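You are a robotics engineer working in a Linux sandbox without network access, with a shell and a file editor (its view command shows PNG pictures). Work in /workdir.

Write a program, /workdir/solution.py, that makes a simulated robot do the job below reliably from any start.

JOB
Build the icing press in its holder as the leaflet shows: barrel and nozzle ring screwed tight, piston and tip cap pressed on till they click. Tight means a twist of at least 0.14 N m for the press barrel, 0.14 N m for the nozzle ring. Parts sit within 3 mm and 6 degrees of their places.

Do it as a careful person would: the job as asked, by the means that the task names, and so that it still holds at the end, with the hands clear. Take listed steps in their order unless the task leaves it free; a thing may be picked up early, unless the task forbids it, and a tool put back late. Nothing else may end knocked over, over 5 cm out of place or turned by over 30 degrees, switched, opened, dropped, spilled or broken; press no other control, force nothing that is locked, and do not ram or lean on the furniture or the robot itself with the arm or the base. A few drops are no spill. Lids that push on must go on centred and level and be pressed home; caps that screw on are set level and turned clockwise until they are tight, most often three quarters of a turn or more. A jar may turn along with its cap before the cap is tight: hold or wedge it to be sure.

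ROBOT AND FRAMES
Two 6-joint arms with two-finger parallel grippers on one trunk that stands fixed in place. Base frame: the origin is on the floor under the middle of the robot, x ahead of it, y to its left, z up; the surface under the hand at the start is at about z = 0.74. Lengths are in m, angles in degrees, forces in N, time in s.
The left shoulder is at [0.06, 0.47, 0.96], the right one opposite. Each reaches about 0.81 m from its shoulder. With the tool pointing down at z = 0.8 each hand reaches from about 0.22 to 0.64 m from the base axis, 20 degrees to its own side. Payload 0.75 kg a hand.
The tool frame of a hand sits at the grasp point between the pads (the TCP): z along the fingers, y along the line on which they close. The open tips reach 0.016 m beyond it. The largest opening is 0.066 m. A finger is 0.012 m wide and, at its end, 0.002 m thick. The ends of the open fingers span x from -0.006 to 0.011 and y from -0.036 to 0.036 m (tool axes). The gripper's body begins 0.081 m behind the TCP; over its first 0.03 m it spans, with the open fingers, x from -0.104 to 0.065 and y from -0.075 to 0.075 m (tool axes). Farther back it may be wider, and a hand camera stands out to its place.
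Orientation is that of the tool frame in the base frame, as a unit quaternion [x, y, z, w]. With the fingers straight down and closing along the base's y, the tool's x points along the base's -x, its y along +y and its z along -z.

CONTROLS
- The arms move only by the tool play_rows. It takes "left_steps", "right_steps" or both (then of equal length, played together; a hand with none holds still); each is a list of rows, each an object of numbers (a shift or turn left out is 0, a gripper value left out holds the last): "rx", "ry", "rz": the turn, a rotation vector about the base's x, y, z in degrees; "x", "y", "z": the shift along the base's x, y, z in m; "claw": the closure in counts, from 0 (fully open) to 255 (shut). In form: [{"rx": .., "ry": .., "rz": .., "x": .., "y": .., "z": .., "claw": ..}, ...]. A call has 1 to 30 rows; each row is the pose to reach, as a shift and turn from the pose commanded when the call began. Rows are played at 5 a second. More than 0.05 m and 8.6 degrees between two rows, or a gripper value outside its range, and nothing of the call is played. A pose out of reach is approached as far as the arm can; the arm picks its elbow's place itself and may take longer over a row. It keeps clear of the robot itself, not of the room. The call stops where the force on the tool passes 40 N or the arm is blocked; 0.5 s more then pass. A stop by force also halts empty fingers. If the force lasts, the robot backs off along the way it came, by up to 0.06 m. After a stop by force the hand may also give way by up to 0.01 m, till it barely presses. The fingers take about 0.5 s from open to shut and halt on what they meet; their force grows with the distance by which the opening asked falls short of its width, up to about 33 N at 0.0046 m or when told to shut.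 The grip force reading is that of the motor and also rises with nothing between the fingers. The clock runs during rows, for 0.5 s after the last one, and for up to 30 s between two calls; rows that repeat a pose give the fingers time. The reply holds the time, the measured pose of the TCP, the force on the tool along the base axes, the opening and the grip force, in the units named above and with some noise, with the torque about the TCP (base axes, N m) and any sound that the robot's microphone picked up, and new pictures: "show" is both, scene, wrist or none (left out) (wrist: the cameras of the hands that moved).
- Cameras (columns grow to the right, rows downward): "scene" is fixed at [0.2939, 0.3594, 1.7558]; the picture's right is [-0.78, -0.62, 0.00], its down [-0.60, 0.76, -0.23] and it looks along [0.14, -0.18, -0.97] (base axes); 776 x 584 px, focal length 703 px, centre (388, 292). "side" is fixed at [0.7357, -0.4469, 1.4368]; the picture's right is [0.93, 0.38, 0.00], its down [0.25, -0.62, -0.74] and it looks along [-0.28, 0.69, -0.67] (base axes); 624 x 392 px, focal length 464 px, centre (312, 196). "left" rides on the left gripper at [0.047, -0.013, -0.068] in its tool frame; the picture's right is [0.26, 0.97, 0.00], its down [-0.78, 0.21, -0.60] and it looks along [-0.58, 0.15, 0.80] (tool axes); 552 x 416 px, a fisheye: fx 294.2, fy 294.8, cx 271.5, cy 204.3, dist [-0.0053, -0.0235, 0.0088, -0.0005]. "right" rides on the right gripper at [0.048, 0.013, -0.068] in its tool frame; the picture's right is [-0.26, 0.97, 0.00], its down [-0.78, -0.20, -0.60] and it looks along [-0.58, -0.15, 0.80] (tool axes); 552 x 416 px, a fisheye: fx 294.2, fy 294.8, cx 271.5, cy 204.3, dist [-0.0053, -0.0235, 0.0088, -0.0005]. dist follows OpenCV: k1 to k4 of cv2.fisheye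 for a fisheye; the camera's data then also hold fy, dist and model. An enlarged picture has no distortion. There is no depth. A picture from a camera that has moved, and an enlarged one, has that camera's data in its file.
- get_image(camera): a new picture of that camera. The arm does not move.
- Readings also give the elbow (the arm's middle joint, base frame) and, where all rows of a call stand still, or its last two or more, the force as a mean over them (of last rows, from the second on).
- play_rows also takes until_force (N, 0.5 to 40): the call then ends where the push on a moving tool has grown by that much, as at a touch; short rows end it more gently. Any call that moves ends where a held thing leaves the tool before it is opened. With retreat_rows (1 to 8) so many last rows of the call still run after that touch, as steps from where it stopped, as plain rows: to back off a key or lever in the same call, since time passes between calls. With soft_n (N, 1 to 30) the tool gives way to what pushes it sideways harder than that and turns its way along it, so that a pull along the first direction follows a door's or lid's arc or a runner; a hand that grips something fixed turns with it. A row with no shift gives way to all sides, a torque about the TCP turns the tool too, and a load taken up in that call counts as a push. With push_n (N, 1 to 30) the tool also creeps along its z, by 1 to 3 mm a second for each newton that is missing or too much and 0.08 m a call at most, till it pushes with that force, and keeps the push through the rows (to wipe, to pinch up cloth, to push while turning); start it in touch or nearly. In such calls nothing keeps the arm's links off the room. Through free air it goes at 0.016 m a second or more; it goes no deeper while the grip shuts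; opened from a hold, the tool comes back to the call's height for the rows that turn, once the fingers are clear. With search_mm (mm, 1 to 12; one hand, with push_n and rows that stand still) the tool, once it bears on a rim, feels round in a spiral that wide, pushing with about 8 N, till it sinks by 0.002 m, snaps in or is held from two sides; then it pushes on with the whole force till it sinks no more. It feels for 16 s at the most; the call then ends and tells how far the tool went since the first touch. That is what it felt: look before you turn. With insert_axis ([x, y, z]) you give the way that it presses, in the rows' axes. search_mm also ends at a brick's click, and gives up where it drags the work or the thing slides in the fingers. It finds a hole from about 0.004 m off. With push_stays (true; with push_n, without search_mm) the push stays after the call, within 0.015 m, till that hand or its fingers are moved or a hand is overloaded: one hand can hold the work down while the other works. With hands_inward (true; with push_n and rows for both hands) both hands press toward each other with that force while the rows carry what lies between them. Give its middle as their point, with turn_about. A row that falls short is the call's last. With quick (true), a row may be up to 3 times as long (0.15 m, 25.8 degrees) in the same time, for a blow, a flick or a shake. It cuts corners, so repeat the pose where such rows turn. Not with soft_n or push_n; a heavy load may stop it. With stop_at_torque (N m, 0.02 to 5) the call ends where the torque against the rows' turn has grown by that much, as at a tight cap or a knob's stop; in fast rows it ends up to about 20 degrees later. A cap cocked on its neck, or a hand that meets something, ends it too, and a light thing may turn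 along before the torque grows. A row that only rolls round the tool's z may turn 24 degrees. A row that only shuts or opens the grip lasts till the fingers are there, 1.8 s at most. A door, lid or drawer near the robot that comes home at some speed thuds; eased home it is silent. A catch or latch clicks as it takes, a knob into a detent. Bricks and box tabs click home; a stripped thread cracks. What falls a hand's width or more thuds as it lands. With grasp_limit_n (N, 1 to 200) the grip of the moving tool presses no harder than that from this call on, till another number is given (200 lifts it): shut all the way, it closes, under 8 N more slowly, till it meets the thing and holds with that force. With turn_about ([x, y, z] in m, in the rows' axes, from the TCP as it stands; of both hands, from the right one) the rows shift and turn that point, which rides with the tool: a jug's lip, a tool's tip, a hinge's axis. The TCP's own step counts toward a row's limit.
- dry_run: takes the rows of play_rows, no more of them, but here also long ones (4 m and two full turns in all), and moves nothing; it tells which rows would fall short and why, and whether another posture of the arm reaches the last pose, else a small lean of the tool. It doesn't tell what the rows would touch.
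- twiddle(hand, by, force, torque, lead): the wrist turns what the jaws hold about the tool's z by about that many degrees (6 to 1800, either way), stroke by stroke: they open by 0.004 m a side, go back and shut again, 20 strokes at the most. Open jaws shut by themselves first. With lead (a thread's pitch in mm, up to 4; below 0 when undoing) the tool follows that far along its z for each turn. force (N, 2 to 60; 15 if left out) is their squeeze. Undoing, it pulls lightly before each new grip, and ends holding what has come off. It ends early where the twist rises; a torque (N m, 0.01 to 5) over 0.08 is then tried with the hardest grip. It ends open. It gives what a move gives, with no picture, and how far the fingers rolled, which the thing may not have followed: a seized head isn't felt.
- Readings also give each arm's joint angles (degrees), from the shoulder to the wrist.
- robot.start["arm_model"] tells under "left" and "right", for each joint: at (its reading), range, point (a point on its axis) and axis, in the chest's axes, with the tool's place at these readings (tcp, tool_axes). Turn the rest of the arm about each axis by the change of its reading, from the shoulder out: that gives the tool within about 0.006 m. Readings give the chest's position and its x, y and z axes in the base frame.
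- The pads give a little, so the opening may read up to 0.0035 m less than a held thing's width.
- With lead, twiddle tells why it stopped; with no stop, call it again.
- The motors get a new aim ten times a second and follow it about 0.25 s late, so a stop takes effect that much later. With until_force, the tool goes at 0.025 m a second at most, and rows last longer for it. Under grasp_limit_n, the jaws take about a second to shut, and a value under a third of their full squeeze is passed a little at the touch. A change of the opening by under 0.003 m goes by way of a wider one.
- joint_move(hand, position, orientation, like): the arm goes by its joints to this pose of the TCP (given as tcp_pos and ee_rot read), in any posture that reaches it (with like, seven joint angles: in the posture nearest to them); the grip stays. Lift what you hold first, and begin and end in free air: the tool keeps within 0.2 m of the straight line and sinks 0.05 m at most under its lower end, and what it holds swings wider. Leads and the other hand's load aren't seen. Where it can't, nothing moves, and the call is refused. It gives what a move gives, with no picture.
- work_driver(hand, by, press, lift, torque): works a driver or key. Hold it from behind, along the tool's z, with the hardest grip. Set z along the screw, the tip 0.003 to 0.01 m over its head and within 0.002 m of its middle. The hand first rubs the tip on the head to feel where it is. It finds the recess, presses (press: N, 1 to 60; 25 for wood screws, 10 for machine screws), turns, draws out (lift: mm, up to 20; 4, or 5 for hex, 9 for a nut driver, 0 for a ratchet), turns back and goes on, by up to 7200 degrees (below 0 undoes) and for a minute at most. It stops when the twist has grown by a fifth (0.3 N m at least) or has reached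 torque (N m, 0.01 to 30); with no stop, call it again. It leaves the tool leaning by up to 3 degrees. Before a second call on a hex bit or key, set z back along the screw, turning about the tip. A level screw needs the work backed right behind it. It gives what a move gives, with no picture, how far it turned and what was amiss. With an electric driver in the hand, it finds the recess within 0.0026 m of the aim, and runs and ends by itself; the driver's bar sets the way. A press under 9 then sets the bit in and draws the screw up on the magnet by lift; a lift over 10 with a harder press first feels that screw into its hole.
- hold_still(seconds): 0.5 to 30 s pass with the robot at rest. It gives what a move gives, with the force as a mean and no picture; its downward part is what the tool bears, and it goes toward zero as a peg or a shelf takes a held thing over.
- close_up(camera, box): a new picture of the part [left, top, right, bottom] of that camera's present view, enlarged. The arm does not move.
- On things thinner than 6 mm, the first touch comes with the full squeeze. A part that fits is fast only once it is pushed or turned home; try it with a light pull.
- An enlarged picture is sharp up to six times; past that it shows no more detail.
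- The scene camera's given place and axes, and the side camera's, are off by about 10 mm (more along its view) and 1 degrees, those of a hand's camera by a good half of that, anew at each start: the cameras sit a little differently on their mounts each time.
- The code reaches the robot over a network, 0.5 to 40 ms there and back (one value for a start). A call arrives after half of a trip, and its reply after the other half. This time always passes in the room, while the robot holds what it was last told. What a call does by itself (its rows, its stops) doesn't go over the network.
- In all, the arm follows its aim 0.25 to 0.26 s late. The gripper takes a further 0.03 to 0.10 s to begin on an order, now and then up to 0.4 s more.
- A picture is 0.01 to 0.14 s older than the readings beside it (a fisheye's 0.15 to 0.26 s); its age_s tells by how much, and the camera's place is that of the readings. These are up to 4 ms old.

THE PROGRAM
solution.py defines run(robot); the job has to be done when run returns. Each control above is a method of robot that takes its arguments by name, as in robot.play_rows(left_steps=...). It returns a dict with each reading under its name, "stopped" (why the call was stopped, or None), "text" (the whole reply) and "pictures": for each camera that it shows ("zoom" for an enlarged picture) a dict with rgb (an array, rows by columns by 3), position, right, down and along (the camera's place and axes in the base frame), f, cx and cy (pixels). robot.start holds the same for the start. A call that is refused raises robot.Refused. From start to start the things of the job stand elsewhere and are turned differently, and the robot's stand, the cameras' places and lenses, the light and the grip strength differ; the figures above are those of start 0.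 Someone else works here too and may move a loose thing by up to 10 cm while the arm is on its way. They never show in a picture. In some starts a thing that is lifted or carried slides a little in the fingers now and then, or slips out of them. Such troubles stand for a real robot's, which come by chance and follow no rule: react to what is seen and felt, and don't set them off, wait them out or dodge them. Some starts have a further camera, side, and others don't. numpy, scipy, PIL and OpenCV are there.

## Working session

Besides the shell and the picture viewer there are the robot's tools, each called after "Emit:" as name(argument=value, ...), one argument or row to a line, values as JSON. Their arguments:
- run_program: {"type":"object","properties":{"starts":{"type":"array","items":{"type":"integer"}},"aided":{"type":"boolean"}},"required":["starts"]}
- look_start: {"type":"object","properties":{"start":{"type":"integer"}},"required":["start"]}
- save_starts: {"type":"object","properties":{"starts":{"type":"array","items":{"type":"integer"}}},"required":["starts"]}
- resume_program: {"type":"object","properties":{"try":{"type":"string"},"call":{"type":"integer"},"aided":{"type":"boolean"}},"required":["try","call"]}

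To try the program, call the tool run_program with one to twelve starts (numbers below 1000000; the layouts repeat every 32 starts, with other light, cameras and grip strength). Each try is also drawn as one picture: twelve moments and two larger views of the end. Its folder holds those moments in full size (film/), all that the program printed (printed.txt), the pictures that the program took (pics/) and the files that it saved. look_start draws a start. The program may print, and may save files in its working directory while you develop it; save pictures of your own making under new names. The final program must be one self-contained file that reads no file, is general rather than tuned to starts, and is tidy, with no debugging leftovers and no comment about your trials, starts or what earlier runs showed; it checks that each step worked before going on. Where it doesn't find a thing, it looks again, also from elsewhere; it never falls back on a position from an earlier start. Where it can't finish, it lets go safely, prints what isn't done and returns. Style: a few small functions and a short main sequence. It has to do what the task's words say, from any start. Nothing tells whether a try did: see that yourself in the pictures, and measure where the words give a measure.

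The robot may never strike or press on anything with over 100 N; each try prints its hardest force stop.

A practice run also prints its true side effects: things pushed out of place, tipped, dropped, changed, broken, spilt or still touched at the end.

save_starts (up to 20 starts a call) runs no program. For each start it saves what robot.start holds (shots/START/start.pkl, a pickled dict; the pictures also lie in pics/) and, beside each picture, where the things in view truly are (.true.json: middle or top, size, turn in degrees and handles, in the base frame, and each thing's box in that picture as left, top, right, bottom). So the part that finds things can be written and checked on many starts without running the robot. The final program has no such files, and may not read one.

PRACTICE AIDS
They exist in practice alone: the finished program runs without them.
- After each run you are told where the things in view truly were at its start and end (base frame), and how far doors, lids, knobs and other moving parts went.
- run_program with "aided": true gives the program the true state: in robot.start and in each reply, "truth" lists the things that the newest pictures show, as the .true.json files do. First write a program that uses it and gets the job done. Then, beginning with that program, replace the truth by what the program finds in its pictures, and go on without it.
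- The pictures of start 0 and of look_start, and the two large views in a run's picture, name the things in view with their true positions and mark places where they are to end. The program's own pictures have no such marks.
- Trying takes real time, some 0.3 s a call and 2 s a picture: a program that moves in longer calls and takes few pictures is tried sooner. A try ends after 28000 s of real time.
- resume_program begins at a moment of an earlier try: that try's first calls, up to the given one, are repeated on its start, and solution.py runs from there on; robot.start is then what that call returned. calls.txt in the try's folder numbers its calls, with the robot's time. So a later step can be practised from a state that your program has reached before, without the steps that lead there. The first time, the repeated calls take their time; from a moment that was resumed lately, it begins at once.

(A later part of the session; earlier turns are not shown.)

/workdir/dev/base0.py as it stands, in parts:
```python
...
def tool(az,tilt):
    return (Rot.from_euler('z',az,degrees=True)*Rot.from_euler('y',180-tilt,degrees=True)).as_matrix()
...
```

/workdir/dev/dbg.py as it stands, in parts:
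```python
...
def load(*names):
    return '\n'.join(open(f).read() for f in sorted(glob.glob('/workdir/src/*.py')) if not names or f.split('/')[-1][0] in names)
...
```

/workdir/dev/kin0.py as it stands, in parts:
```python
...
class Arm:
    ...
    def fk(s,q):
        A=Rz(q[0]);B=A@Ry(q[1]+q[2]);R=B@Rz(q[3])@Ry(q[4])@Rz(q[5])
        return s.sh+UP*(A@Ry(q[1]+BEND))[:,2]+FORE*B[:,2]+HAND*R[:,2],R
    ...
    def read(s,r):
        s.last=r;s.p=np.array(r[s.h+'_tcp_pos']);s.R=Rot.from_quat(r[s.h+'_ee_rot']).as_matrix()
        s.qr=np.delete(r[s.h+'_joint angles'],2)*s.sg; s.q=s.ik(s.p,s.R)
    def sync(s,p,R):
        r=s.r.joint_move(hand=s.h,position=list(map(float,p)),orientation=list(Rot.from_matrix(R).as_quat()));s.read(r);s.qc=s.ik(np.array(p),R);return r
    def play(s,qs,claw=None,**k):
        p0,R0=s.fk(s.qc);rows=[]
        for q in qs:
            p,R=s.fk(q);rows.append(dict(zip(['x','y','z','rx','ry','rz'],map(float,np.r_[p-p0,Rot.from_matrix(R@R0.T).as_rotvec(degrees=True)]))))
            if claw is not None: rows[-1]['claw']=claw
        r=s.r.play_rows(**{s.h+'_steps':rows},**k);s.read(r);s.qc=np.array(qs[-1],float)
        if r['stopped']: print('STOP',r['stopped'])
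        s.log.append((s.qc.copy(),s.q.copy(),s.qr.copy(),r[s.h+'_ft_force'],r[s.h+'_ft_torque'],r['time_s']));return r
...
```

```bash
cd /workdir && cat dev/ba.py | head -80; cat dev/m2.py; cat dev/m8.py; cat dev/reach.py; python dev/reach.py; cat dev/mont.py
```

```text
import copy
from scipy.spatial import cKDTree
def bundle(obs,doubts,D,build,free,bodies,reaches=(3,1.5,1.2),sig=1.5,verbose=True):
    """obs: list of (view, [bodies], others); free: list of (key,index tuple); bodies: all frames whose solids come from build(D)[name]"""
    D={k:np.array(v,float) for k,v in D.items()};D0=copy.deepcopy(D)
    frames=list(doubts);before=[f.local for f in frames];n=6*len(frames)
    stiff=np.r_[np.concatenate([doubts[f]**-2 for f in frames]),np.full(len(free),sig**-2.)]
    for reach in np.array(reaches)*MM:
        S=build(D)
        for b in bodies: b.solids=S[b.name]
        Sp=[]
        for k,i,name in free:
            E=copy.deepcopy(D);E[k][i]+=0.01;Sp.append(build(E)[name])
        traces=[]
        for v,bs,others in obs:
            if callable(v): v=v()
            for b in bs:
                t=Trace(v,b,[*bs,*others])
                if len(t.points)<4: continue
                t.measure(reach);eye=apply(inv(b.T),v.camera.T[:3,3]);t.dp=[];t.di=[]
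                for j,(k,i,name) in enumerate(free):
                    if name!=b.name: continue
                    P=np.vstack([s.contour(eye) for s in Sp[j]])[:,:3];d,ix=cKDTree(P).query(t.points)
                    t.dp.append((P[ix]-t.points)*(d<.1*MM)[:,None]/0.01);t.di.append(n+j)
                t.fi=[i for i,f in enumerate(frames) if b.rides_on(f)!=v.camera.rides_on(f)]
                t.Jd=np.array([dot(v.project(apply(b.T,t.points+d*.01))-t.pixels,t.normals)/t.scale/.01 for d in t.dp]).reshape(len(t.dp),len(t.points)).T
                traces.append(t)
            if len(obs)>150: v.lab=None
        for slack in reach*np.array([.5,.35,.25,.18,.14,.14]):
            drift=np.r_[np.concatenate([twist(inv(o)@f.local) for o,f in zip(before,frames)]),[np.mean(D[k][i]-D0[k][i]) for k,i,_ in free]]
            N=np.diag(stiff);g=-stiff*drift
            for t in traces:
                gaps,bel=t.misfit(slack);J=np.hstack([t.slopes([frames[i] for i in t.fi]),t.Jd]);w=.3*bel/t.spread(slack)**2
                ix=np.array([6*i+k for i in t.fi for k in range(6)]+t.di)
                N[np.ix_(ix,ix)]+=J.T@(J*w[:,None]);g[ix]+=J.T@(w*gaps)
            x=np.linalg.solve(N,g)
            for i,f in enumerate(frames): f.local=f.local@pose(x[6*i:6*i+3],x[6*i+3:6*i+6])
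            for j,(k,i,_) in enumerate(free): D[k][i]+=x[n+j]
            for t in traces:
                for d,j in zip(t.dp,t.di): t.points=t.points+d*x[j]
        r={}
        for t in traces: r.setdefault(t.body.name,[]).append(t.misfit(.2*MM)[1])
        if verbose: print(reach,{k:round(float((np.concatenate(v)>.5).mean()),2) for k,v in r.items()},flush=True)
    S=build(D)
    for b in bodies: b.solids=S[b.name]
    return D
def tool_pose(r,h):
    T=pose(r[h+'_tcp_pos']);T[:3,:3]=Rotation.from_quat(r[h+'_ee_rot']).as_matrix();return T
DF=dict(f=[-.8,9.4,0,1.05,-23.15,22.4,6.07,3,28.3,17,0,0])
def buildf(D):
    x0,x1,g0,t0,xa,xb,ga,gb,ta,tb,dz,_=D['f']
    return {n:[Block([(x,s*(y0+(y1-y0)*(16-z)/64),z) for x,z in [(x0,16-dz),(x1,16),(xa,-48),(xb,-48)] for y0,y1 in[(g0,ga),(g0+t0,ta)]],-.01)] for n,s in(('f+',1),('f-',-1))}
def fingers(tool,w,S):
    f=[Frame(pose((0,s*w/2,0)),tool,S[n],n) for n,s in(('f+',1),('f-',-1))]
    return f,[Frame(pose(),g,[Block([(x,s*y,z) for x,z,t in [(0,-32,21),(20,-32,21),(33,-47,26),(33,-81,27),(0,-81,27)] for y in (2,t)]),box((-29,20),(2*s,27*s),(-81,-46))]) for g,s in zip(f,(1,-1))]
from dbg import *
exec(load('a','c')+DRAW); exec(open('dev/ba.py').read())
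S=buildf(DF);groups=[]
for s in (10,19,31):
    th,out=pickle.load(open(f'runs/008_start{s}/views.pkl','rb'))
    for h in('left','right'):
        groups.append((h,[(o['wide'],o['read']) for o in out if o['cam']==h][1:6]))
print([r['left_gripper_width'] for p,r in groups[0][1]])
for s in range(32):
    d=pickle.load(open(f'shots/{s}/start.pkl','rb'))
    if s not in(10,19,31):
        for h in('left','right'): groups.append((h,[(d['pictures'][h],d)]))
obs=[];cams=[];bodies=[];nom=[]
for h,L in groups:
    cam=Frame(inv(tool_pose(L[0][1],h))@camera_pose(L[0][0]));cams.append(cam);nom.append(cam.T)
    for p,r in L:
        f,o=fingers(None,r[h+'_gripper_width'],S);bodies+=f;obs.append((View(p,cam),f,o))
    v=obs[-1][0];T0=cam.T;E=EdgeMap(v,4);best=[]
    for d in itertools.product(np.arange(-12,13,4),repeat=3):
        cam.local=T0@pose(np.array(d)*MM)
        if abs(np.array(d)).sum()<=24: best.append((E.slide([Trace(v,b,o) for b in f],7)[0],d))
    cam.local=T0@pose(np.array(max(best)[1])*MM)
print([mmdeg(T) for T in nom[:4]])
# both fingers share dims: emulate by one body name per side, tied parameters
src=open('dev/ba.py').read().replace("if name!=b.name: continue","").replace("Sp.append(build(E)[name])","Sp.append(build(E))").replace("in Sp[j]])","in Sp[j][b.name]])").replace("before=[f.local for f in frames]","before=nom")
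exec(src)
D=bundle(obs,{c:doubt((4,4,7),.5) for c in cams},DF,buildf,[('f',i,None) for i in (0,1,2,3,4,5,6,8)],bodies,(8,6,4,3,2,1.5,1),sig=4)
print(D)
e=np.array([mmdeg(inv(a)@c.T) for a,c in zip(nom,cams)]);print(e.mean(0),e.std(0),abs(e).max(0));print(e[:6])
pickle.dump([c.T for c in cams[:6]],open('dev/mounts.pkl','wb'))
mont([draw(*obs[i],size=552,gain=1.5) for i in (2,9,31)],"view/a.png",3)
from dbg import *
exec(load('a')+DRAW); exec(open('dev/ba.py').read());exec(open('dev/base0.py').read());exec(open('dev/kin0.py').read())
from scipy.optimize import least_squares
np.set_printoptions(formatter={'float':lambda x:f'{x:.2f}'},linewidth=250)
data=pickle.load(open('dev/m5.pkl','rb'))
class R_: pass
def model(a,q,x):
    p,R=a.fk(q);w=p-HAND*R[:,2];A=Rz(q[0]);B=A@Ry(q[1]+q[2]);C=B@Rz(q[3]);e=a.sh+UP*(A@Ry(q[1]+BEND))[:,2];m=w+.08*R[:,2]
    tau=np.array([0,np.cross(m-a.sh,[0,0,-1])@A[:,1]/.5,np.cross(m-e,[0,0,-1])@A[:,1]/.3,np.cross(m-w,[0,0,-1])@B[:,2]/.08,np.cross(m-w,[0,0,-1])@C[:,1]/.08,0])
    p,R=a.fk(q+x[:6]+x[6:12]*tau+x[12:18]*np.radians(q-[0,30,70,0,60,0]));T=np.eye(4);T[:3,:3]=R;T[:3,3]=p+MM*(x[30]*(e-a.sh)/UP+x[31]*B[:,2])
    c=pose([.45,0,.8])
    return c@pose(x[18:21]*MM,x[21:24]*DEG)@inv(c)@T@pose(x[24:27]*MM,x[27:30]*DEG)
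for name,sg in dict(off_G=[3]*6+[0]*12+[10]*3+[0]*3+[1]*3+[.5]*3+[0]*2,flex=[3]*6+[1]*6+[0]*6+[10]*3+[0]*3+[1]*3+[.5]*3+[0]*2,full=[3]*6+[1]*12+[10]*3+[1]*3+[1]*3+[.5]*3+[2]*2).items():
  sg=np.array(sg,float);print(name)
  for (s,h),L in data.items():
    r=R_();r.start=L[0][0];a=Arm(r,h);Q=[]
    for i,(rd,qc,T,sc) in enumerate(L):
        if i in(1,6) or i>18: a.read(rd);Q.append((a.q,T))
    ix=np.flatnonzero(sg)
    def X(y): x=np.zeros(32);x[ix]=y*sg[ix];return x
    res=lambda y:np.array([mmdeg(inv(model(a,q,X(y)))@T) for q,T in Q])
    y=least_squares(lambda y:np.r_[(res(y)/[.5,.5,.5,.15,.15,.15]).ravel(),y],np.zeros(len(ix)),max_nfev=4).x
    print(' ',s,h,res(y).std(0),X(y) if name=='full' else '')
import json,glob,pickle,numpy as np
np.set_printoptions(precision=3,suppress=True)
for s in range(32):
    th={}
    for f in glob.glob(f'shots/{s}/pics/*.true.json'):
        for t in json.load(open(f))['things']: th[t['name']]=t
    d=pickle.load(open(f'shots/{s}/start.pkl','rb'))
    m=d['arm_model']; c=np.array(d['chest position'])
    L=np.array(m['left']['point'][1])+c; R=np.array(m['right']['point'][1])+c
    P=np.array(m['left']['point'])
    lens=[np.linalg.norm(P[3]-P[1]),np.linalg.norm(P[5]-P[3]),np.linalg.norm(m['left']['tcp']-P[5])]
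    o=''
    for n in ['press holder','plunger','winged press head','piston','piston seal','press barrel','star nozzle','nozzle ring','tip cap']:
        p=np.array(th[n]['centre'])
        o+=f" {n.split()[-1][:4]} {np.linalg.norm((p-L)[:2])*100:.0f}/{np.linalg.norm((p-R)[:2])*100:.0f}"
    print(s,L,np.array(lens) if s<2 else '',th['press holder']['foot_top_z'][0],o)
0 [0.06 0.47 0.96] [0.306 0.3   0.2  ] 0.74  hold 34/72 plun 52/70 head 55/89 pist 42/87 seal 46/80 barr 64/81 nozz 69/76 ring 38/96 cap 72/50
1 [0.06 0.47 0.96] [0.306 0.3   0.2  ] 0.74  hold 59/66 plun 36/94 head 58/43 pist 43/80 seal 80/69 barr 43/66 nozz 58/53 ring 44/90 cap 63/83
2 [0.06 0.47 0.96]  0.74  hold 58/60 plun 63/89 head 57/45 pist 43/85 seal 74/66 barr 61/76 nozz 74/56 ring 39/76 cap 94/55
3 [0.06 0.47 0.96]  0.74  hold 45/71 plun 40/110 head 53/52 pist 36/83 seal 62/71 barr 69/67 nozz 78/60 ring 46/95 cap 72/49
4 [0.06 0.47 0.96]  0.74  hold 57/49 plun 50/76 head 82/49 pist 45/66 seal 58/63 barr 42/75 nozz 71/64 ring 61/72 cap 53/70
5 [0.06 0.47 0.96]  0.74  hold 53/83 plun 33/89 head 64/58 pist 53/97 seal 64/74 barr 36/70 nozz 76/66 ring 33/104 cap 69/46
6 [0.06 0.47 0.96]  0.74  hold 53/70 plun 76/70 head 66/47 pist 45/97 seal 81/56 barr 46/86 nozz 69/61 ring 54/101 cap 64/77
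7 [0.06 0.47 0.96]  0.74  hold 52/72 plun 57/55 head 79/42 pist 52/89 seal 69/53 barr 36/73 nozz 45/63 ring 67/76 cap 88/61
8 [0.06 0.47 0.96]  0.74  hold 63/72 plun 41/94 head 79/57 pist 38/76 seal 92/71 barr 54/84 nozz 55/59 ring 45/88 cap 69/65
9 [0.06 0.47 0.96]  0.74  hold 63/69 plun 49/89 head 67/47 pist 54/83 seal 46/73 barr 41/95 nozz 76/65 ring 39/68 cap 84/45
10 [0.06 0.47 0.96]  0.74  hold 62/63 plun 58/50 head 50/56 pist 41/73 seal 89/49 barr 69/46 nozz 74/69 ring 64/78 cap 55/75
11 [0.06 0.47 0.96]  0.74  hold 49/71 plun 66/80 head 84/45 pist 55/92 seal 73/50 barr 66/57 nozz 74/67 ring 36/87 cap 58/50
12 [0.06 0.47 0.96]  0.74  hold 47/68 plun 37/106 head 66/45 pist 25/80 seal 48/93 barr 44/101 nozz 67/81 ring 59/86 cap 83/65
13 [0.06 0.47 0.96]  0.74  hold 56/66 plun 51/100 head 66/53 pist 68/74 seal 79/65 barr 60/84 nozz 69/40 ring 45/75 cap 72/57
14 [0.06 0.47 0.96]  0.74  hold 43/72 plun 27/79 head 57/61 pist 62/87 seal 50/90 barr 44/98 nozz 77/60 ring 36/95 cap 51/79
15 [0.06 0.47 0.96]  0.74  hold 58/78 plun 62/60 head 33/76 pist 38/84 seal 51/64 barr 40/94 nozz 56/49 ring 57/95 cap 74/64
16 [0.06 0.47 0.96]  0.74  hold 68/69 plun 56/78 head 88/46 pist 45/86 seal 89/57 barr 48/59 nozz 52/64 ring 67/50 cap 76/52
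17 [0.06 0.47 0.96]  0.74  hold 50/71 plun 38/103 head 61/48 pist 36/87 seal 64/75 barr 61/85 nozz 67/63 ring 54/99 cap 71/59
18 [0.06 0.47 0.96]  0.74  hold 50/84 plun 41/108 head 68/53 pist 23/94 seal 34/76 barr 66/75 nozz 84/65 ring 52/69 cap 43/67
19 [0.06 0.47 0.96]  0.74  hold 62/62 plun 39/83 head 90/46 pist 53/79 seal 68/44 barr 56/53 nozz 74/48 ring 44/65 cap 76/58
20 [0.06 0.47 0.96]  0.74  hold 54/83 plun 49/65 head 51/53 pist 46/93 seal 34/83 barr 53/97 nozz 86/63 ring 38/93 cap 63/71
21 [0.06 0.47 0.96]  0.74  hold 55/70 plun 71/59 head 63/48 pist 41/97 seal 46/85 barr 37/86 nozz 65/73 ring 43/65 cap 64/54
22 [0.06 0.47 0.96]  0.74  hold 58/66 plun 51/78 head 41/69 pist 49/87 seal 71/47 barr 32/83 nozz 75/62 ring 38/103 cap 62/77
23 [0.06 0.47 0.96]  0.74  hold 64/78 plun 57/88 head 77/47 pist 41/63 seal 53/49 barr 57/67 nozz 67/62 ring 48/78 cap 49/63
24 [0.06 0.47 0.96]  0.74  hold 54/69 plun 40/89 head 74/51 pist 48/86 seal 83/59 barr 57/92 nozz 84/46 ring 31/80 cap 66/78
25 [0.06 0.47 0.96]  0.74  hold 44/100 plun 48/57 head 60/60 pist 53/70 seal 63/73 barr 40/80 nozz 72/58 ring 53/85 cap 42/72
26 [0.06 0.47 0.96]  0.74  hold 63/70 plun 74/61 head 73/43 pist 54/54 seal 89/36 barr 51/88 nozz 87/52 ring 42/80 cap 80/49
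27 [0.06 0.47 0.96]  0.74  hold 47/72 plun 64/75 head 67/62 pist 35/82 seal 82/54 barr 57/92 nozz 52/53 ring 28/89 cap 58/53
28 [0.06 0.47 0.96]  0.74  hold 55/79 plun 45/101 head 65/57 pist 32/107 seal 39/80 barr 29/86 nozz 38/90 ring 48/94 cap 49/59
29 [0.06 0.47 0.96]  0.74  hold 48/65 plun 44/100 head 88/68 pist 32/82 seal 71/53 barr 62/81 nozz 63/56 ring 52/92 cap 85/52
30 [0.06 0.47 0.96]  0.74  hold 50/68 plun 26/83 head 58/44 pist 37/79 seal 64/76 barr 46/86 nozz 75/50 ring 41/96 cap 65/69
31 [0.06 0.47 0.96]  0.74  hold 59/71 plun 48/80 head 45/64 pist 56/88 seal 65/79 barr 60/47 nozz 56/57 ring 31/84 cap 82/62
import sys
from PIL import Image
def mont(files,out,cols,w=None):
    ims=[Image.open(f).convert('RGB') if isinstance(f,str) else Image.fromarray(f) for f in files]
    if w: ims=[im.resize((w,int(im.height*w/im.width)),Image.LANCZOS) for im in ims]
    W=max(i.width for i in ims);H=max(i.height for i in ims)
    M=Image.new('RGB',(W*cols,H*((len(ims)+cols-1)//cols)))
    for i,im in enumerate(ims): M.paste(im,(W*(i%cols),H*(i//cols)))
    M.save(out); print(M.size)
if __name__=='__main__':
    mont(sys.argv[4:],sys.argv[1],int(sys.argv[2]),int(sys.argv[3]))
```

View /workdir/start0/pics/000_side.png

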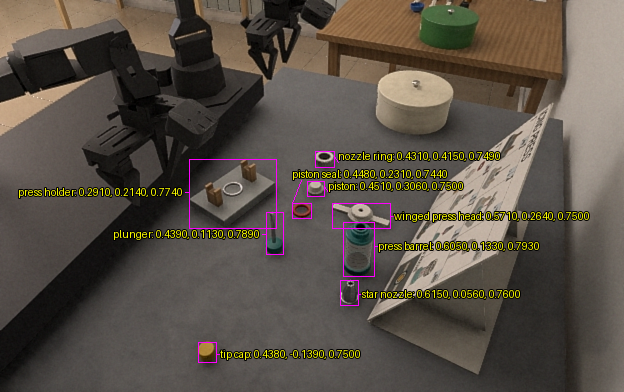

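View /workdir/start0/pics/000_scene.png

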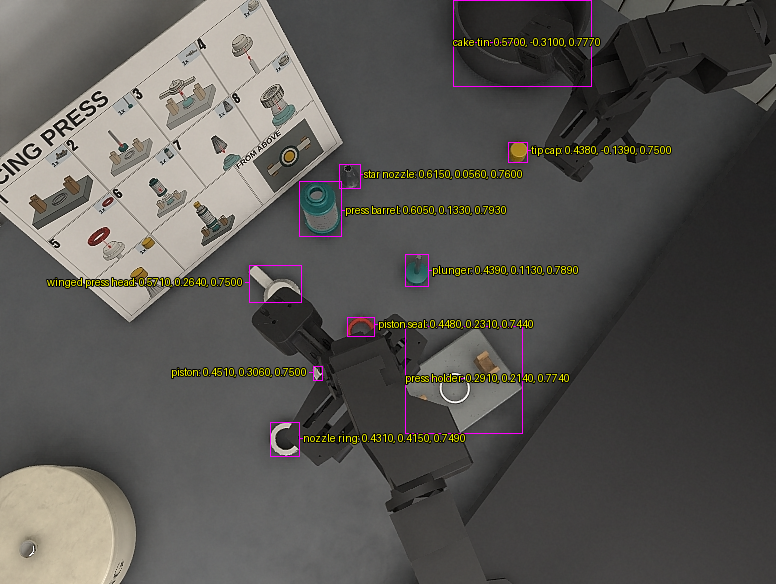

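```bash
cd /workdir && ls runs/*/ | grep -v film | head -80; python - <<'E'
import pickle
d=pickle.load(open('shots/0/start.pkl','rb'))
print({k:v for k,v in d.items() if k not in('pictures','arm_model','text')})
E
cat shots/0/pics/*scene*.true.json | head -c 1500
```

```text
runs/003_start0/:
calls.txt
pics
printed.txt
solution.py

runs/004_start10/:
calls.txt
pics
printed.txt
solution.py

runs/005_start10/:
calls.txt
pics
printed.txt
solution.py

runs/005_start5/:
calls.txt
pics
printed.txt
solution.py

runs/005_start8/:
calls.txt
pics
printed.txt
solution.py

runs/006_start10/:
calls.txt
log.pkl
pics
printed.txt
solution.py

runs/006_start5/:
calls.txt
log.pkl
pics
printed.txt
solution.py

runs/007_start10/:
calls.txt
pics
printed.txt
solution.py
views.pkl

runs/008_start10/:
calls.txt
pics
printed.txt
solution.py
views.pkl

runs/008_start19/:
calls.txt
pics
printed.txt
solution.py
views.pkl

runs/008_start31/:
calls.txt
pics
printed.txt
solution.py
views.pkl

runs/009_start10/:
calls.txt
pics
printed.txt
solution.py
views.pkl
{'stopped': None, 'time_s': 0.0, 'left_tcp_pos': [0.3578, 0.3208, 1.0259], 'left_ee_rot': [0.002, 1.0, 0.004, -0.009], 'left_ft_force': [-0.8, 0.1, -0.5], 'left_ft_torque': [-0.01, -0.04, 0.03], 'left_gripper_width': 0.066, 'left_grasp_force': 0.0, 'left_joint angles': [26.6, -3.8, 0.0, 101.0, 0.0, 83.9, 26.4], 'left_elbow': [0.0959, 0.452, 1.2629], 'right_tcp_pos': [0.3465, -0.0629, 1.0196], 'right_ee_rot': [-0.004, 1.0, -0.009, -0.008], 'right_ft_force': [0.3, -0.6, 0.6], 'right_ft_torque': [0.03, -0.02, -0.01], 'right_gripper_width': 0.066, 'right_grasp_force': 0.2, 'right_joint angles': [54.8, 30.7, 0.0, 53.2, 0.1, 97.5, 54.4], 'right_elbow': [0.1782, -0.3031, 1.1879], 'chest position': [0.0, 0.0001, 0.96], 'chest axes': [[1.0, -0.0002, 0.0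], [0.0002, 1.0, 0.0], [0.0, 0.0, 1.0]]}
{"time_s": 0.0, "things": [{"name": "press holder", "centre": [0.291, 0.214, 0.774], "size": [0.16, 0.11, 0.068], "yaw": 74.0, "tilt": 0, "foot_top_z": [0.74, 0.808], "box": [405, 326, 522, 433]}, {"name": "plunger", "centre": [0.439, 0.113, 0.789], "size": [0.034, 0.034, 0.098], "yaw": 136.0, "tilt": 0, "foot_top_z": [0.74, 0.838], "box": [405, 254, 428, 286]}, {"name": "winged press head", "centre": [0.571, 0.264, 0.75], "size": [0.128, 0.054, 0.02], "yaw": 176.0, "tilt": 0, "foot_top_z": [0.74, 0.76], "box": [249, 265, 301, 302]}, {"name": "piston seal", "centre": [0.448, 0.231, 0.744], "size": [0.041, 0.041, 0.008], "yaw": -143.0, "tilt": 0, "foot_top_z": [0.74, 0.748], "box": [347, 317, 374, 336]}, {"name": "star nozzle", "centre": [0.615, 0.056, 0.76], "size": [0.032, 0.032, 0.04], "yaw": 154.0, "tilt": 0, "foot_top_z": [0.74, 0.78], "box": [339, 164, 360, 188]}, {"name": "piston", "centre": [0.451, 0.306, 0.75], "size": [0.039, 0.039, 0.02], "yaw": -63.0, "tilt": 0, "foot_top_z": [0.74, 0.76], "box": [313, 366, 322, 380]}, {"name": "press barrel", "centre": [0.605, 0.133, 0.793], "size": [0.054, 0.054, 0.106], "yaw": -177.0, "tilt": 0, "foot_top_z": [0.74, 0.846], "box": [299, 181, 341, 236]}, {"name": "nozzle ring", "centre": [0.431, 0.415, 0.749], "size": [0.044, 0.044, 0.018], "yaw": -131.0, "tilt": 0, "foot_top_z": [0.74, 0.758], "box": [270, 422, 299, 456]}, {"name": "tip cap", "centre": [0.438, -0.139, 0.75], "size": [0.026, 0.026, 0.02], "yaw": 109.0, "tilt": 0,
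```

```bash
cd /workdir && tail -25 runs/006_start10/solution.py; cat > dev/k1.py <<'E'
from dbg import *
exec(open('dev/base0.py').read());exec(open('dev/kin0.py').read())
class R_: pass
r=R_();r.start=pickle.load(open('shots/0/start.pkl','rb'))
for s in (10,5):
    L=pickle.load(open(f'runs/006_start{s}/log.pkl','rb'))
    print(type(L),len(L))
    a=Arm(r,'left')
    def jac(q):
        p,R=a.fk(q);J=[]
        for e in np.eye(6):
            p2,R2=a.fk(q+e*1e-3);J.append(np.r_[p2-p,Rot.from_matrix(R2@R.T).as_rotvec()]/np.radians(1e-3))
        return np.array(J).T
    lag=np.array([l[0]-l[1] for l in L]);tau=np.array([jac(l[1]).T@np.r_[l[3],l[4]] for l in L])
    for j in range(6):
        A=np.c_[lag[:,j],np.ones(len(lag))];x=np.linalg.lstsq(A,-tau[:,j],rcond=None)[0]
        print(j,'K Nm/deg',x[0].round(3),'sag',(-x[1]/x[0]).round(3),'res',(A@x+tau[:,j]).std().round(3),'lag sd',lag[:,j].std().round(3),'tau sd',tau[:,j].std().round(3))
    if s==10:
        for l,g,t in list(zip(L,lag,tau))[:45]: print((l[0]-L[0][0]).round(2),g.round(2),t.round(2))
E
python dev/k1.py
```

```text
        r=s.r.joint_move(hand=s.h,position=list(map(float,p)),orientation=list(Rot.from_matrix(R).as_quat()));s.read(r);s.qc=s.ik(np.array(p),R);return r
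    def play(s,qs,claw=None,**k):
        p0,R0=s.fk(s.qc);rows=[]
        for q in qs:
            p,R=s.fk(q);rows.append(dict(zip(['x','y','z','rx','ry','rz'],map(float,np.r_[p-p0,Rot.from_matrix(R@R0.T).as_rotvec(degrees=True)]))))
            if claw is not None: rows[-1]['claw']=claw
        r=s.r.play_rows(**{s.h+'_steps':rows},**k);s.read(r);s.qc=np.array(qs[-1],float)
        if r['stopped']: print('STOP',r['stopped'])
        s.log.append((s.qc.copy(),s.q.copy(),s.qr.copy(),r[s.h+'_ft_force'],r[s.h+'_ft_torque'],r['time_s']));return r
    def goq(s,q,**k):
        n=int(np.abs(q-s.qc).sum()/7)+1;qs=np.linspace(s.qc,q,n+1)[1:]
        n=max(n,int(np.abs(q-s.qc)[:3].sum()/4)+1);qs=np.linspace(s.qc,q,n+1)[1:]
        for i in range(0,n,30): r=s.play(qs[i:i+30],**k)
        return r
    def go(s,p,R,**k): return s.goq(s.ik(np.array(p),R),**k)
def run(robot):
    a=Arm(robot,'left');b=Arm(robot,'right')
    b.sync([.3,-.4,1.05],tool(0,0))
    r=a.sync([.4,.2,1.0],tool(-40,0))
    for p,t in [([.38,.18,.9],0),([.5,.03,.9],25)]:
        a.go(p,tool(-42,t))
        for k,sg in enumerate([np.array([1,1,-1,1,1,1]),np.array([1,1,1,-1,-1,1])]):
            for st in ([-3,3,.3,.3,.3,.3,.3,.3,.6,-1,-1,-.3,-.3,-.3,-.3,-.3,-.3,-.6,-1] if k==0 else [-2,-1,2,1,1,1,-4,4]):
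                a.play([a.qc+st*sg] if abs(st)<2 else [a.qc+st*sg*f for f in (1/3,2/3,1)])
    pickle.dump(a.log,open('log.pkl','wb'))
<class 'list'> 56
0 K Nm/deg 0.061 sag 0.304 res 0.272 lag sd 0.27 tau sd 0.273
1 K Nm/deg 0.139 sag -0.764 res 0.442 lag sd 0.82 tau sd 0.456
2 K Nm/deg 1.262 sag -0.6 res 0.53 lag sd 0.558 tau sd 0.882
3 K Nm/deg 0.061 sag 0.089 res 0.1 lag sd 0.275 tau sd 0.102
4 K Nm/deg -1.017 sag -0.007 res 0.521 lag sd 0.308 tau sd 0.608
5 K Nm/deg 0.055 sag 0.169 res 0.031 lag sd 0.268 tau sd 0.035
[0. 0. 0. 0. 0. 0.] [-0.34 -0.23 -0.22 -0.01 -0.16 -0.28] [ 0.22 -0.2  -0.28  0.1  -0.1   0.04]
[-3. -3.  3. -3. -3. -3.] [-0.31 -1.85 -0.02 -0.26 -0.17 -0.28] [-0.08  0.17 -0.81  0.01 -0.63  0.01]
[0. 0. 0. 0. 0. 0.] [ 0.24 -0.25 -1.03  0.15 -0.02  0.23] [ 0.17  0.13  0.8   0.03  0.47 -0.06]
[ 0.3  0.3 -0.3  0.3  0.3  0.3] [ 0.36 -0.33 -1.18  0.02  0.23  0.28] [-0.15 -0.11  0.85 -0.15  0.62 -0.08]
[ 0.6  0.6 -0.6  0.6  0.6  0.6] [ 0.19 -0.33 -1.08  0.    0.21  0.24] [ 0.    0.25  1.17 -0.04  0.72 -0.03]
[ 0.9  0.9 -0.9  0.9  0.9  0.9] [ 0.23 -0.11 -1.27  0.18  0.45  0.18] [-0.15 -0.08  0.43 -0.09  0.35 -0.01]
[ 1.2  1.2 -1.2  1.2  1.2  1.2] [ 0.21 -0.35 -0.98  0.17  0.11  0.18] [ 0.31  0.31  1.02  0.08  0.56 -0.04]
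[ 1.5  1.5 -1.5  1.5  1.5  1.5] [ 0.31 -0.29 -1.1  -0.01  0.31  0.33] [-0.24  0.16  0.85 -0.13  0.54 -0.03]
[ 1.8  1.8 -1.8  1.8  1.8  1.8] [ 0.2  -0.16 -1.14  0.32  0.06  0.2 ] [-0.06  0.01  1.01 -0.1   0.68 -0.05]
[ 2.4  2.4 -2.4  2.4  2.4  2.4] [ 0.29 -0.29 -1.06  0.18  0.14  0.07] [-0.27  0.3   0.99 -0.19  0.53 -0.03]
[ 1.4  1.4 -1.4  1.4  1.4  1.4] [-0.3  -1.33 -0.12 -0.25 -0.11 -0.33] [ 0.08 -0.34 -0.97  0.12 -0.51  0.06]
[ 0.4  0.4 -0.4  0.4  0.4  0.4] [-0.13 -1.74 -0.13 -0.26 -0.04  0.05] [-0.16  0.33 -0.52 -0.04 -0.47 -0.  ]
[ 0.1  0.1 -0.1  0.1  0.1  0.1] [-0.37 -1.68 -0.1  -0.01 -0.11 -0.16] [-0.14 -0.19 -1.37 -0.02 -0.84 -0.  ]
[-0.2 -0.2  0.2 -0.2 -0.2 -0.2] [-0.32 -1.81  0.03 -0.23 -0.27 -0.3 ] [ 0.17  0.12 -0.84  0.11 -0.64  0.03]
[-0.5 -0.5  0.5 -0.5 -0.5 -0.5] [-0.24 -1.94  0.25 -0.16 -0.53 -0.33] [-0.05 -0.19 -0.94  0.05 -0.52  0.06]
[-0.8 -0.8  0.8 -0.8 -0.8 -0.8] [-0.18 -1.79 -0.03 -0.44 -0.08  0.19] [-0.01  0.31 -0.63  0.03 -0.54  0.03]
[-1.1 -1.1  1.1 -1.1 -1.1 -1.1] [-0.18 -1.77  0.09 -0.43 -0.29 -0.05] [-0.08  0.39 -0.49  0.01 -0.5   0.05]
[-1.4 -1.4  1.4 -1.4 -1.4 -1.4] [-0.29 -1.65 -0.11 -0.24 -0.08 -0.37] [ 0.16  0.06 -0.93  0.12 -0.65  0.05]
[-2. -2.  2. -2. -2. -2.] [-0.35 -1.57 -0.19 -0.04  0.01 -0.17] [ 0.43  0.17 -0.66  0.24 -0.53  0.05]
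[-3. -3.  3. -3. -3. -3.] [-0.1  -1.83 -0.05 -0.48  0.02 -0.19] [-0.04 -0.12 -1.17 -0.02 -0.72  0.01]
[-5. -5.  1. -1. -1. -5.] [-0.36 -1.87 -0.81  0.1   0.07 -0.28] [-0.05  0.61  0.43  0.01 -0.    0.05]
[-6. -6.  0.  0.  0. -6.] [-0.51 -1.72 -0.83  0.38 -0.07 -0.49] [ 0.01  0.59  0.25  0.01 -0.12  0.03]
[-4. -4.  2. -2. -2. -4.] [ 0.34 -0.14 -0.34 -0.41  0.09  0.32] [-0.2  -0.44 -0.25 -0.11  0.04 -0.04]
[-3. -3.  3. -3. -3. -3.] [ 0.25 -0.08 -0.47 -0.2   0.32  0.01] [-0.2  -0.55 -0.51 -0.09 -0.12 -0.01]
[-2. -2.  4. -4. -4. -2.] [ 0.37 -0.36  0.17 -0.34 -0.39  0.33] [-0.27 -0.32  0.26 -0.09  0.35  0.02]
[-1. -1.  5. -5. -5. -1.] [ 0.31 -0.19 -0.08 -0.16 -0.21  0.44] [-0.35 -0.03 -0.05 -0.14  0.   -0.01]
[-5. -5.  1. -1. -1. -5.] [-0.15 -1.43 -1.41  0.15  0.4  -0.36] [ 0.53  0.6   0.24  0.25 -0.15  0.02]
[-1. -1.  5. -5. -5. -1.] [ 0.37 -0.23 -0.29 -0.32  0.11  0.33] [ 0.03 -0.28 -0.19  0.03  0.   -0.  ]
[ -3.29  22.01 -34.     1.84 -12.95  -4.07] [-0.35 -0.34 -1.64  0.42  0.05 -0.11] [-0.7   0.93  1.55 -0.23  0.95 -0.04]
[ -6.29  19.01 -31.    -1.16 -15.95  -7.07] [ 0.11 -2.3   0.14 -0.51 -0.6   0.26] [-0.18  0.07 -1.1  -0.02 -0.87  0.02]
[ -3.29  22.01 -34.     1.84 -12.95  -4.07] [ 0.15 -0.47 -1.28  0.31  0.21  0.17] [ 0.04  1.1   1.77 -0.06  1.05 -0.03]
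[ -2.99  22.31 -34.3    2.14 -12.65  -3.77] [ 0.41 -0.46 -1.25 -0.01  0.19  0.22] [-0.36  0.24  0.96 -0.09  0.67  0.01]
[ -2.69  22.61 -34.6    2.44 -12.35  -3.47] [ 0.18 -0.6  -0.95  0.29  0.   -0.02] [ 0.46 -0.1   0.82  0.06  0.7  -0.05]
[ -2.39  22.91 -34.9    2.74 -12.05  -3.17] [ 0.45 -0.44 -1.2  -0.13  0.21  0.19] [0.5  0.24 1.11 0.1  0.81 0.01]
[ -2.09  23.21 -35.2    3.04 -11.75  -2.87] [ 0.28 -0.4  -1.42  0.06  0.44  0.12] [0.17 0.23 1.   0.   0.73 0.  ]
[ -1.79  23.51 -35.5    3.34 -11.45  -2.57] [ 0.32 -0.66 -0.89  0.12 -0.15  0.12] [ 0.47  0.36  1.2   0.05  0.87 -0.05]
[ -1.49  23.81 -35.8    3.64 -11.15  -2.27] [ 0.05 -0.5  -1.03  0.42  0.07 -0.16] [ 0.31 -0.13  0.88  0.09  0.79 -0.02]
[ -0.89  24.41 -36.4    4.24 -10.55  -1.67] [ 0.34 -0.55 -1.05 -0.06  0.05  0.35] [ 0.12 -0.25  0.63 -0.02  0.63 -0.02]
[ -1.89  23.41 -35.4    3.24 -11.55  -2.67] [-0.34 -1.58 -0.04  0.05 -0.62 -0.52] [ 0.18 -0.08 -0.8   0.15 -0.62  0.07]
[ -2.89  22.41 -34.4    2.24 -12.55  -3.67] [ 0.   -2.21 -0.18 -0.5  -0.49 -0.11] [ 0.06 -0.18 -1.35  0.11 -1.04  0.05]
[ -3.19  22.11 -34.1    1.94 -12.85  -3.97] [-0.27 -2.37 -0.03  0.02 -0.55 -0.25] [-0.06 -0.45 -1.46  0.02 -1.02  0.  ]
[ -3.49  21.81 -33.8    1.64 -13.15  -4.27] [-0.26 -2.35 -0.05 -0.19 -0.5  -0.18] [ 0.3  -0.1  -1.31  0.12 -1.03  0.01]
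[ -3.79  21.51 -33.5    1.34 -13.45  -4.57] [-0.19 -2.09 -0.59 -0.42  0.23  0.22] [-0.33 -0.18 -1.19 -0.   -0.88  0.06]
[ -4.09  21.21 -33.2    1.04 -13.75  -4.87] [-0.27 -2.25 -0.37 -0.36 -0.2   0.12] [-0.13  0.16 -0.43 -0.   -0.42  0.03]
[ -4.39  20.91 -32.9    0.74 -14.05  -5.17] [-0.22 -2.11 -0.41 -0.53 -0.08  0.19] [ 0.21 -0.05 -1.12  0.15 -0.87  0.05]
<class 'list'> 56
0 K Nm/deg 0.12 sag 0.066 res 0.287 lag sd 0.255 tau sd 0.288
1 K Nm/deg 0.026 sag -1.111 res 0.533 lag sd 0.819 tau sd 0.534
2 K Nm/deg 1.358 sag -0.649 res 0.628 lag sd 0.64 tau sd 1.072
3 K Nm/deg 0.159 sag 0.101 res 0.104 lag sd 0.244 tau sd 0.111
4 K Nm/deg -1.148 sag -0.032 res 0.608 lag sd 0.293 tau sd 0.695
5 K Nm/deg 0.071 sag 0.036 res 0.033 lag sd 0.31 tau sd 0.04
```

```bash
cd /workdir && cat >> dev/k1.py <<'E'
print('----')
np.set_printoptions(formatter={'float':lambda x:f'{x:5.2f}'},linewidth=250)
for l in L[:28]: print(l[0]-l[2],l[1]-l[2],np.array(l[3]),np.array(l[4]))
E
python dev/k1.py | sed -n '/----/,$p'
```

```text
----
[-0.18 -0.33  0.10  0.00 -0.56 -0.18] [-0.01 -0.05  0.05  0.04  0.07 -0.08] [ 1.00 -0.20  2.70] [ 0.00  0.04  0.00]
[-0.18 -1.73  0.20 -0.30 -0.46 -0.18] [-0.02 -0.04  0.07  0.14 -0.06 -0.14] [ 2.80 -2.00 -0.70] [ 0.06  0.01 -0.06]
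[ 0.22 -0.13 -1.20 -0.10  0.14  0.32] [-0.02 -0.14  0.10 -0.05 -0.03 -0.11] [-3.30  2.40 -0.10] [-0.03 -0.03  0.03]
[ 0.12 -0.13 -1.10  0.00  0.04  0.22] [ 0.01 -0.04  0.08 -0.14 -0.01 -0.02] [-2.20  2.20  0.50] [-0.02 -0.01  0.03]
[ 0.02 -0.23 -1.00  0.20  0.04  0.22] [-0.06 -0.14  0.22  0.08 -0.12 -0.07] [-2.20  2.50 -0.60] [-0.02 -0.04  0.03]
[ 0.12 -0.23 -1.10  0.30  0.14 -0.08] [-0.00 -0.04  0.15 -0.00 -0.06  0.00] [-2.40  2.60  0.30] [-0.03 -0.03  0.08]
[ 0.12 -0.13 -1.20  0.40  0.04 -0.08] [-0.02 -0.07  0.17  0.08 -0.12 -0.13] [-2.50  1.70 -0.20] [-0.03 -0.02  0.02]
[ 0.22 -0.43 -1.00  0.00 -0.06  0.12] [-0.06 -0.05  0.02  0.00 -0.03 -0.17] [-3.40  2.30  0.00] [-0.04  0.00  0.00]
[ 0.22 -0.53 -0.70  0.10 -0.26  0.12] [ 0.02 -0.06  0.16 -0.03 -0.17 -0.15] [-3.50  2.70  0.20] [-0.01  0.00  0.03]
[ 0.42 -0.33 -0.80  0.10 -0.06  0.12] [ 0.03 -0.09  0.20  0.03 -0.06  0.02] [-3.60  1.60  0.40] [-0.03  0.00  0.04]
[-0.28 -1.43  0.10  0.00 -0.26 -0.48] [ 0.04 -0.09  0.10 -0.03 -0.01 -0.11] [ 2.70 -2.40 -0.80] [ 0.03  0.00 -0.06]
[-0.18 -1.43 -0.30 -0.10  0.14 -0.18] [-0.02 -0.02  0.08 -0.03  0.06 -0.02] [ 2.90 -2.30 -0.60] [ 0.02  0.04 -0.06]
[-0.18 -1.53 -0.10  0.10 -0.06 -0.28] [-0.02 -0.04  0.14  0.03 -0.05 -0.04] [ 2.50 -2.70  0.10] [ 0.04  0.01 -0.02]
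[-0.18 -1.73  0.10 -0.20 -0.36 -0.48] [ 0.00 -0.16  0.15 -0.05 -0.09 -0.08] [ 2.40 -1.70  0.10] [ 0.01 -0.04 -0.04]
[-0.28 -1.63 -0.20 -0.10 -0.06 -0.28] [-0.01 -0.13  0.15  0.08 -0.06 -0.04] [ 3.00 -1.30 -0.20] [ 0.01 -0.01 -0.06]
[-0.38 -1.63 -0.40  0.00  0.14 -0.58] [-0.02 -0.08  0.06  0.05  0.01 -0.06] [ 4.00 -1.60  0.00] [ 0.07  0.03 -0.04]
[-0.38 -1.53 -0.30  0.00  0.04 -0.58] [-0.06 -0.06  0.16  0.08 -0.06 -0.09] [ 2.70 -2.00 -0.40] [ 0.00  0.02 -0.04]
[-0.38 -1.73 -0.20 -0.20 -0.16 -0.68] [-0.02 -0.18  0.22  0.11 -0.16 -0.16] [ 2.60 -2.40  0.80] [ 0.03 -0.01 -0.06]
[-0.48 -1.73  0.20  0.00 -0.46 -0.48] [-0.04 -0.09  0.17 -0.01 -0.22 -0.05] [ 3.30 -1.70 -0.90] [ 0.00  0.01 -0.01]
[-0.38 -1.93  0.60 -0.20 -0.76 -0.38] [-0.07 -0.01  0.09  0.02 -0.04  0.01] [ 2.50 -2.20  0.80] [ 0.07  0.01 -0.07]
[-0.38 -1.83 -0.80  0.30 -0.16 -0.38] [ 0.01 -0.12  0.16 -0.02 -0.08 -0.09] [ 0.10  0.00 -2.40] [-0.02 -0.04 -0.05]
[-0.48 -1.93 -0.70  0.20  0.04 -0.68] [-0.02 -0.09  0.13 -0.07  0.03 -0.02] [-0.60  0.30 -1.50] [ 0.01 -0.01 -0.01]
[ 0.32 -0.53  0.30 -0.30 -0.36  0.22] [-0.04 -0.07  0.13  0.06 -0.17 -0.10] [ 0.70  0.30  1.10] [ 0.06  0.00 -0.02]
[ 0.42 -0.63  0.20 -0.20 -0.16  0.32] [ 0.06 -0.08  0.14 -0.03 -0.08  0.05] [-0.30 -0.20  0.00] [ 0.04  0.01  0.06]
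[ 0.42 -0.63  0.30 -0.40 -0.16  0.42] [-0.00 -0.16  0.12  0.04 -0.10  0.01] [ 0.60 -1.70  2.10] [ 0.04  0.02 -0.01]
[ 0.22 -0.33 -0.20 -0.10  0.24  0.12] [-0.00 -0.02  0.08 -0.03 -0.02 -0.05] [ 0.60  0.50  2.00] [ 0.02  0.02 -0.02]
[ 0.12 -1.53 -1.30 -0.10  0.24  0.22] [-0.09 -0.16  0.23 -0.00 -0.13 -0.14] [ 0.70 -0.10 -2.20] [-0.01 -0.05 -0.03]
[ 0.42 -0.13 -0.20 -0.20  0.04  0.52] [-0.01 -0.07  0.19  0.05 -0.16  0.05] [ 1.00 -0.10  1.10] [ 0.05  0.02  0.00]
```

```bash
cd /workdir && sed -n '/^def run/,$p' runs/009_start10/solution.py; python - <<'E'
import pickle
d=pickle.load(open('shots/0/start.pkl','rb'))
print(d['arm_model']['left']);print(d['arm_model']['right']['range'])
print({k:v for k,v in d['pictures']['left'].items() if k!='rgb'})
th,out=pickle.load(open('runs/008_start10/views.pkl','rb'))
for o in out[2:4]:
    print(o['cam'],o['read'].keys(),o['read'].get('text','')[:300])
E
head -20 runs/009_start10/calls.txt | cut -c1-200
```

```text
def run(robot):
    a=Arm(robot,'left');b=Arm(robot,'right')
    b.sync([.28,-.42,1.0],tool(10,0))
    th={t['name']:t for t in robot.get_image(camera='scene')['truth']}
    H=np.array(th['press holder']['centre']);out=[]
    a.sync([.36,.11,.9],tool(-45,10))
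    def shot(tag,z=True):
        r=robot.get_image(camera='left');c=r['pictures']['left']
        out.append(dict(tag=tag,cam='left',wide=c,zooms={'press holder':zoom(robot,'left',c,H,.2)['pictures']['zoom']} if z else {},read={k:v for k,v in a.last.items() if k!='pictures'},qc=a.qc.copy()))
    q=a.qc.copy()
    for j in (0,1,3,4,5):
        e=np.eye(6)[j]
        for sg in (1,-1):
            a.play([q+sg*2.5*e]*2+[q]);shot(f'{j} {sg} fast')
            a.read(robot.hold_still(seconds=.5));shot(f'{j} {sg} later')
            a.play([q+sg*2.5*e*f for f in (1,1,.8,.6,.4,.3,.2,.1,0,0,0)]);shot(f'{j} {sg} slow')
    pickle.dump((th,out),open('views.pkl','wb'))
{'at': [26.58, -3.79, 0.0, 101.04, 0.03, 83.94, 26.36], 'range': [[-175.0, 175.0], [-104.0, 70.0], [0.0, 0.0], [2.0, 178.0], [-175.0, 175.0], [-105.0, 126.0], [-175.0, 175.0]], 'point': [[0.06, 0.47, -0.048], [0.06, 0.47, 0.0], [0.06, 0.47, 0.0], [0.0954, 0.4523, 0.3033], [0.2728, 0.3635, 0.278], [0.3616, 0.3191, 0.2654], [0.3596, 0.32, 0.1607]], 'axis': [[0.0, 0.0, -1.0], [0.4474, 0.8943, 0.0], [0.0, 0.0, 0.0], [0.4474, 0.8943, 0.0], [-0.8872, 0.4439, 0.1262], [0.4474, 0.8943, -0.0005], [0.0188, -0.0088, 0.9998]], 'slides': [False, False, False, False, False, False, False], 'tcp': [0.3579, 0.3209, 0.0657], 'tool_axes': [[-0.9998, 0.0028, 0.018], [0.003, 1.0, 0.0088], [-0.018, 0.0088, -0.9998]]}
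[[-175.0, 175.0], [-104.0, 70.0], [0.0, 0.0], [2.0, 178.0], [-175.0, 175.0], [-105.0, 126.0], [-175.0, 175.0]]
{'position': array([0.3113, 0.3077, 1.0949]), 'right': array([-0.2518,  0.9677,  0.0143]), 'down': array([0.7875, 0.1963, 0.5842]), 'along': array([ 0.5625,  0.1584, -0.8116]), 'f': 294.2, 'cx': 271.5, 'cy': 204.3, 'fy': 294.8, 'dist': array([-0.0053, -0.0235,  0.0088, -0.0005]), 'model': 'fisheye', 'age_s': 0.183}
left dict_keys(['stopped', 'text', 'time_s', 'left_tcp_pos', 'left_ee_rot', 'left_ft_force', 'left_ft_torque', 'left_gripper_width', 'left_grasp_force', 'left_joint angles', 'left_elbow', 'right_tcp_pos', 'right_ee_rot', 'right_ft_force', 'right_ft_torque', 'right_gripper_width', 'right_grasp_force', 'right_joint angles', 'right_elbow', "left joints allow a turn about the tool's z of", 'chest position', 'chest axes', 'truth']) time_s: 16.4
left_tcp_pos: [0.3855, 0.0243, 0.8804]
left_ee_rot: [0.108, 0.986, -0.01, 0.128]
left_ft_force: [0.5, 0.7, 1.8]
left_ft_torque: [0.0, 0.04, 0.02]
left_gripper_width: 0.066
left_grasp_force: 0.1
left_joint angles: [57.7, 37.4, 0.0, 69.8, -12.0, 63.2, 49.7]
left_elbow: [0.183, 0.276, 1.16
left dict_keys(['stopped', 'text', 'time_s', 'left_tcp_pos', 'left_ee_rot', 'left_ft_force', 'left_mean force', 'left_ft_torque', 'left_gripper_width', 'left_grasp_force', 'left_joint angles', 'left_elbow', 'right_tcp_pos', 'right_ee_rot', 'right_ft_force', 'right_mean force', 'right_ft_torque', 'right_gripper_width', 'right_grasp_force', 'right_joint angles', 'right_elbow', "left joints allow a turn about the tool's z of", 'chest position', 'chest axes', 'truth']) time_s: 17.6
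left_tcp_pos: [0.3845, 0.0255, 0.8769]
left_ee_rot: [0.108, 0.986, -0.01, 0.127]
left_ft_force: [0.3, -0.5, 2.0]
left_mean force: [0.77, -0.72, 0.64]
left_ft_torque: [0.02, 0.04, 0.01]
left_gripper_width: 0.0501
left_grasp_force: 0.1
left_joint angles: [57.7, 37.4, 0.0, 70.5, -12.0, 62.
1 1.6 s joint_move
2 1.6 s get_image
3 3.2 s joint_move
4 4.4 s play_rows
5 4.4 s get_image
6 4.4 s close_up
7 5.4 s hold_still
8 5.4 s get_image
9 5.5 s close_up
10 8.2 s play_rows
11 8.2 s get_image
12 8.2 s close_up
13 9.4 s play_rows
14 9.4 s get_image
15 9.4 s close_up
16 10.5 s hold_still
17 10.5 s get_image
18 10.5 s close_up
19 13.2 s play_rows
20 13.2 s get_image
```

```bash
cd /workdir && cat dev/base0.py dev/kin0.py > solution.py && cat >> solution.py <<'E'
def run(robot):
    np.set_printoptions(formatter={'float':lambda x:f'{x:5.2f}'},linewidth=250)
    f=open('log.txt','w')
    a=Arm(robot,'left');b=Arm(robot,'right')
    b.sync([.3,-.4,1.05],tool(0,0))
    r=a.sync([.42,.16,.95],tool(-40,0))
    q=a.qc.copy();p0=a.fk(q)[0]
    def show(t): print(t,a.qc-a.q,a.q-q,(a.p-p0)*1000,np.array(a.last['left_ft_force']),file=f)
    sg=np.array([1,1,1,1,1,1.]);band=np.array([.26,.78,.52,.2,.18,.2]);sag=np.array([0,-1.1,-.55,0,0,0])
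    for s in (1,-1):
        a.play([q-s*sg*k for k in (1.5,3,3,1.5,0)]);show('move')
        for i in range(3): a.read(robot.hold_still(seconds=.5+i));show('hold')
        for i in range(4): a.play([q]);show('stil')
        a.play([q]*20);show('st20')
        c=a.q+sag
        for i in range(3): a.play([c]);show('cent')
        for i in range(3,16): a.play([c+s*band*i/10]);show(f'i{i:3d}')
    for j in (0,1,2):
        c=a.q+sag
        for i in range(4,16): a.play([c+np.eye(6)[j]*(band[j]+(i-10)*.05)]);show(f'j{j}  ')
E
```

```text
(no output)
```

Emit:
run_program(
  starts=[0],
  aided=true,
)

```text
start 0: the program ran to its end; ended at 81 s after 88 calls; force stops 0; side effects: none; picture: runs/010_start0/film.png
truly, at the start (base frame, m): press holder middle [0.291, 0.214, 0.774], turned 74.0 degrees; plunger middle [0.439, 0.113, 0.789], turned 136.0 degrees; winged press head middle [0.571, 0.264, 0.75], turned 176.0 degrees; piston seal middle [0.448, 0.231, 0.744], turned -143.0 degrees; star nozzle middle [0.615, 0.056, 0.76], turned 154.0 degrees; piston middle [0.451, 0.306, 0.75], turned -63.0 degrees; press barrel middle [0.605, 0.133, 0.793], turned -177.0 degrees; nozzle ring middle [0.431, 0.415, 0.749], turned -131.0 degrees; tip cap middle [0.438, -0.139, 0.75], turned 109.0 degrees; cake tin middle [0.57, -0.31, 0.777], turned -90.0 degrees
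truly, at the end (base frame, m): press holder middle [0.291, 0.214, 0.774], turned 74.0 degrees; plunger middle [0.439, 0.113, 0.789], turned 136.0 degrees; winged press head middle [0.571, 0.264, 0.75], turned 176.0 degrees; piston seal middle [0.448, 0.231, 0.744], turned -143.0 degrees; star nozzle middle [0.615, 0.056, 0.76], turned 154.0 degrees; piston middle [0.451, 0.306, 0.75], turned -63.0 degrees; press barrel middle [0.605, 0.133, 0.793], turned -177.0 degrees; nozzle ring middle [0.431, 0.415, 0.749], turned -131.0 degrees; tip cap middle [0.438, -0.139, 0.75], turned 109.0 degrees; press leaflet middle [0.785, 0.212, 0.873], turned -98.0 degrees; cake tin middle [0.57, -0.31, 0.777], turned -90.0 degrees
```

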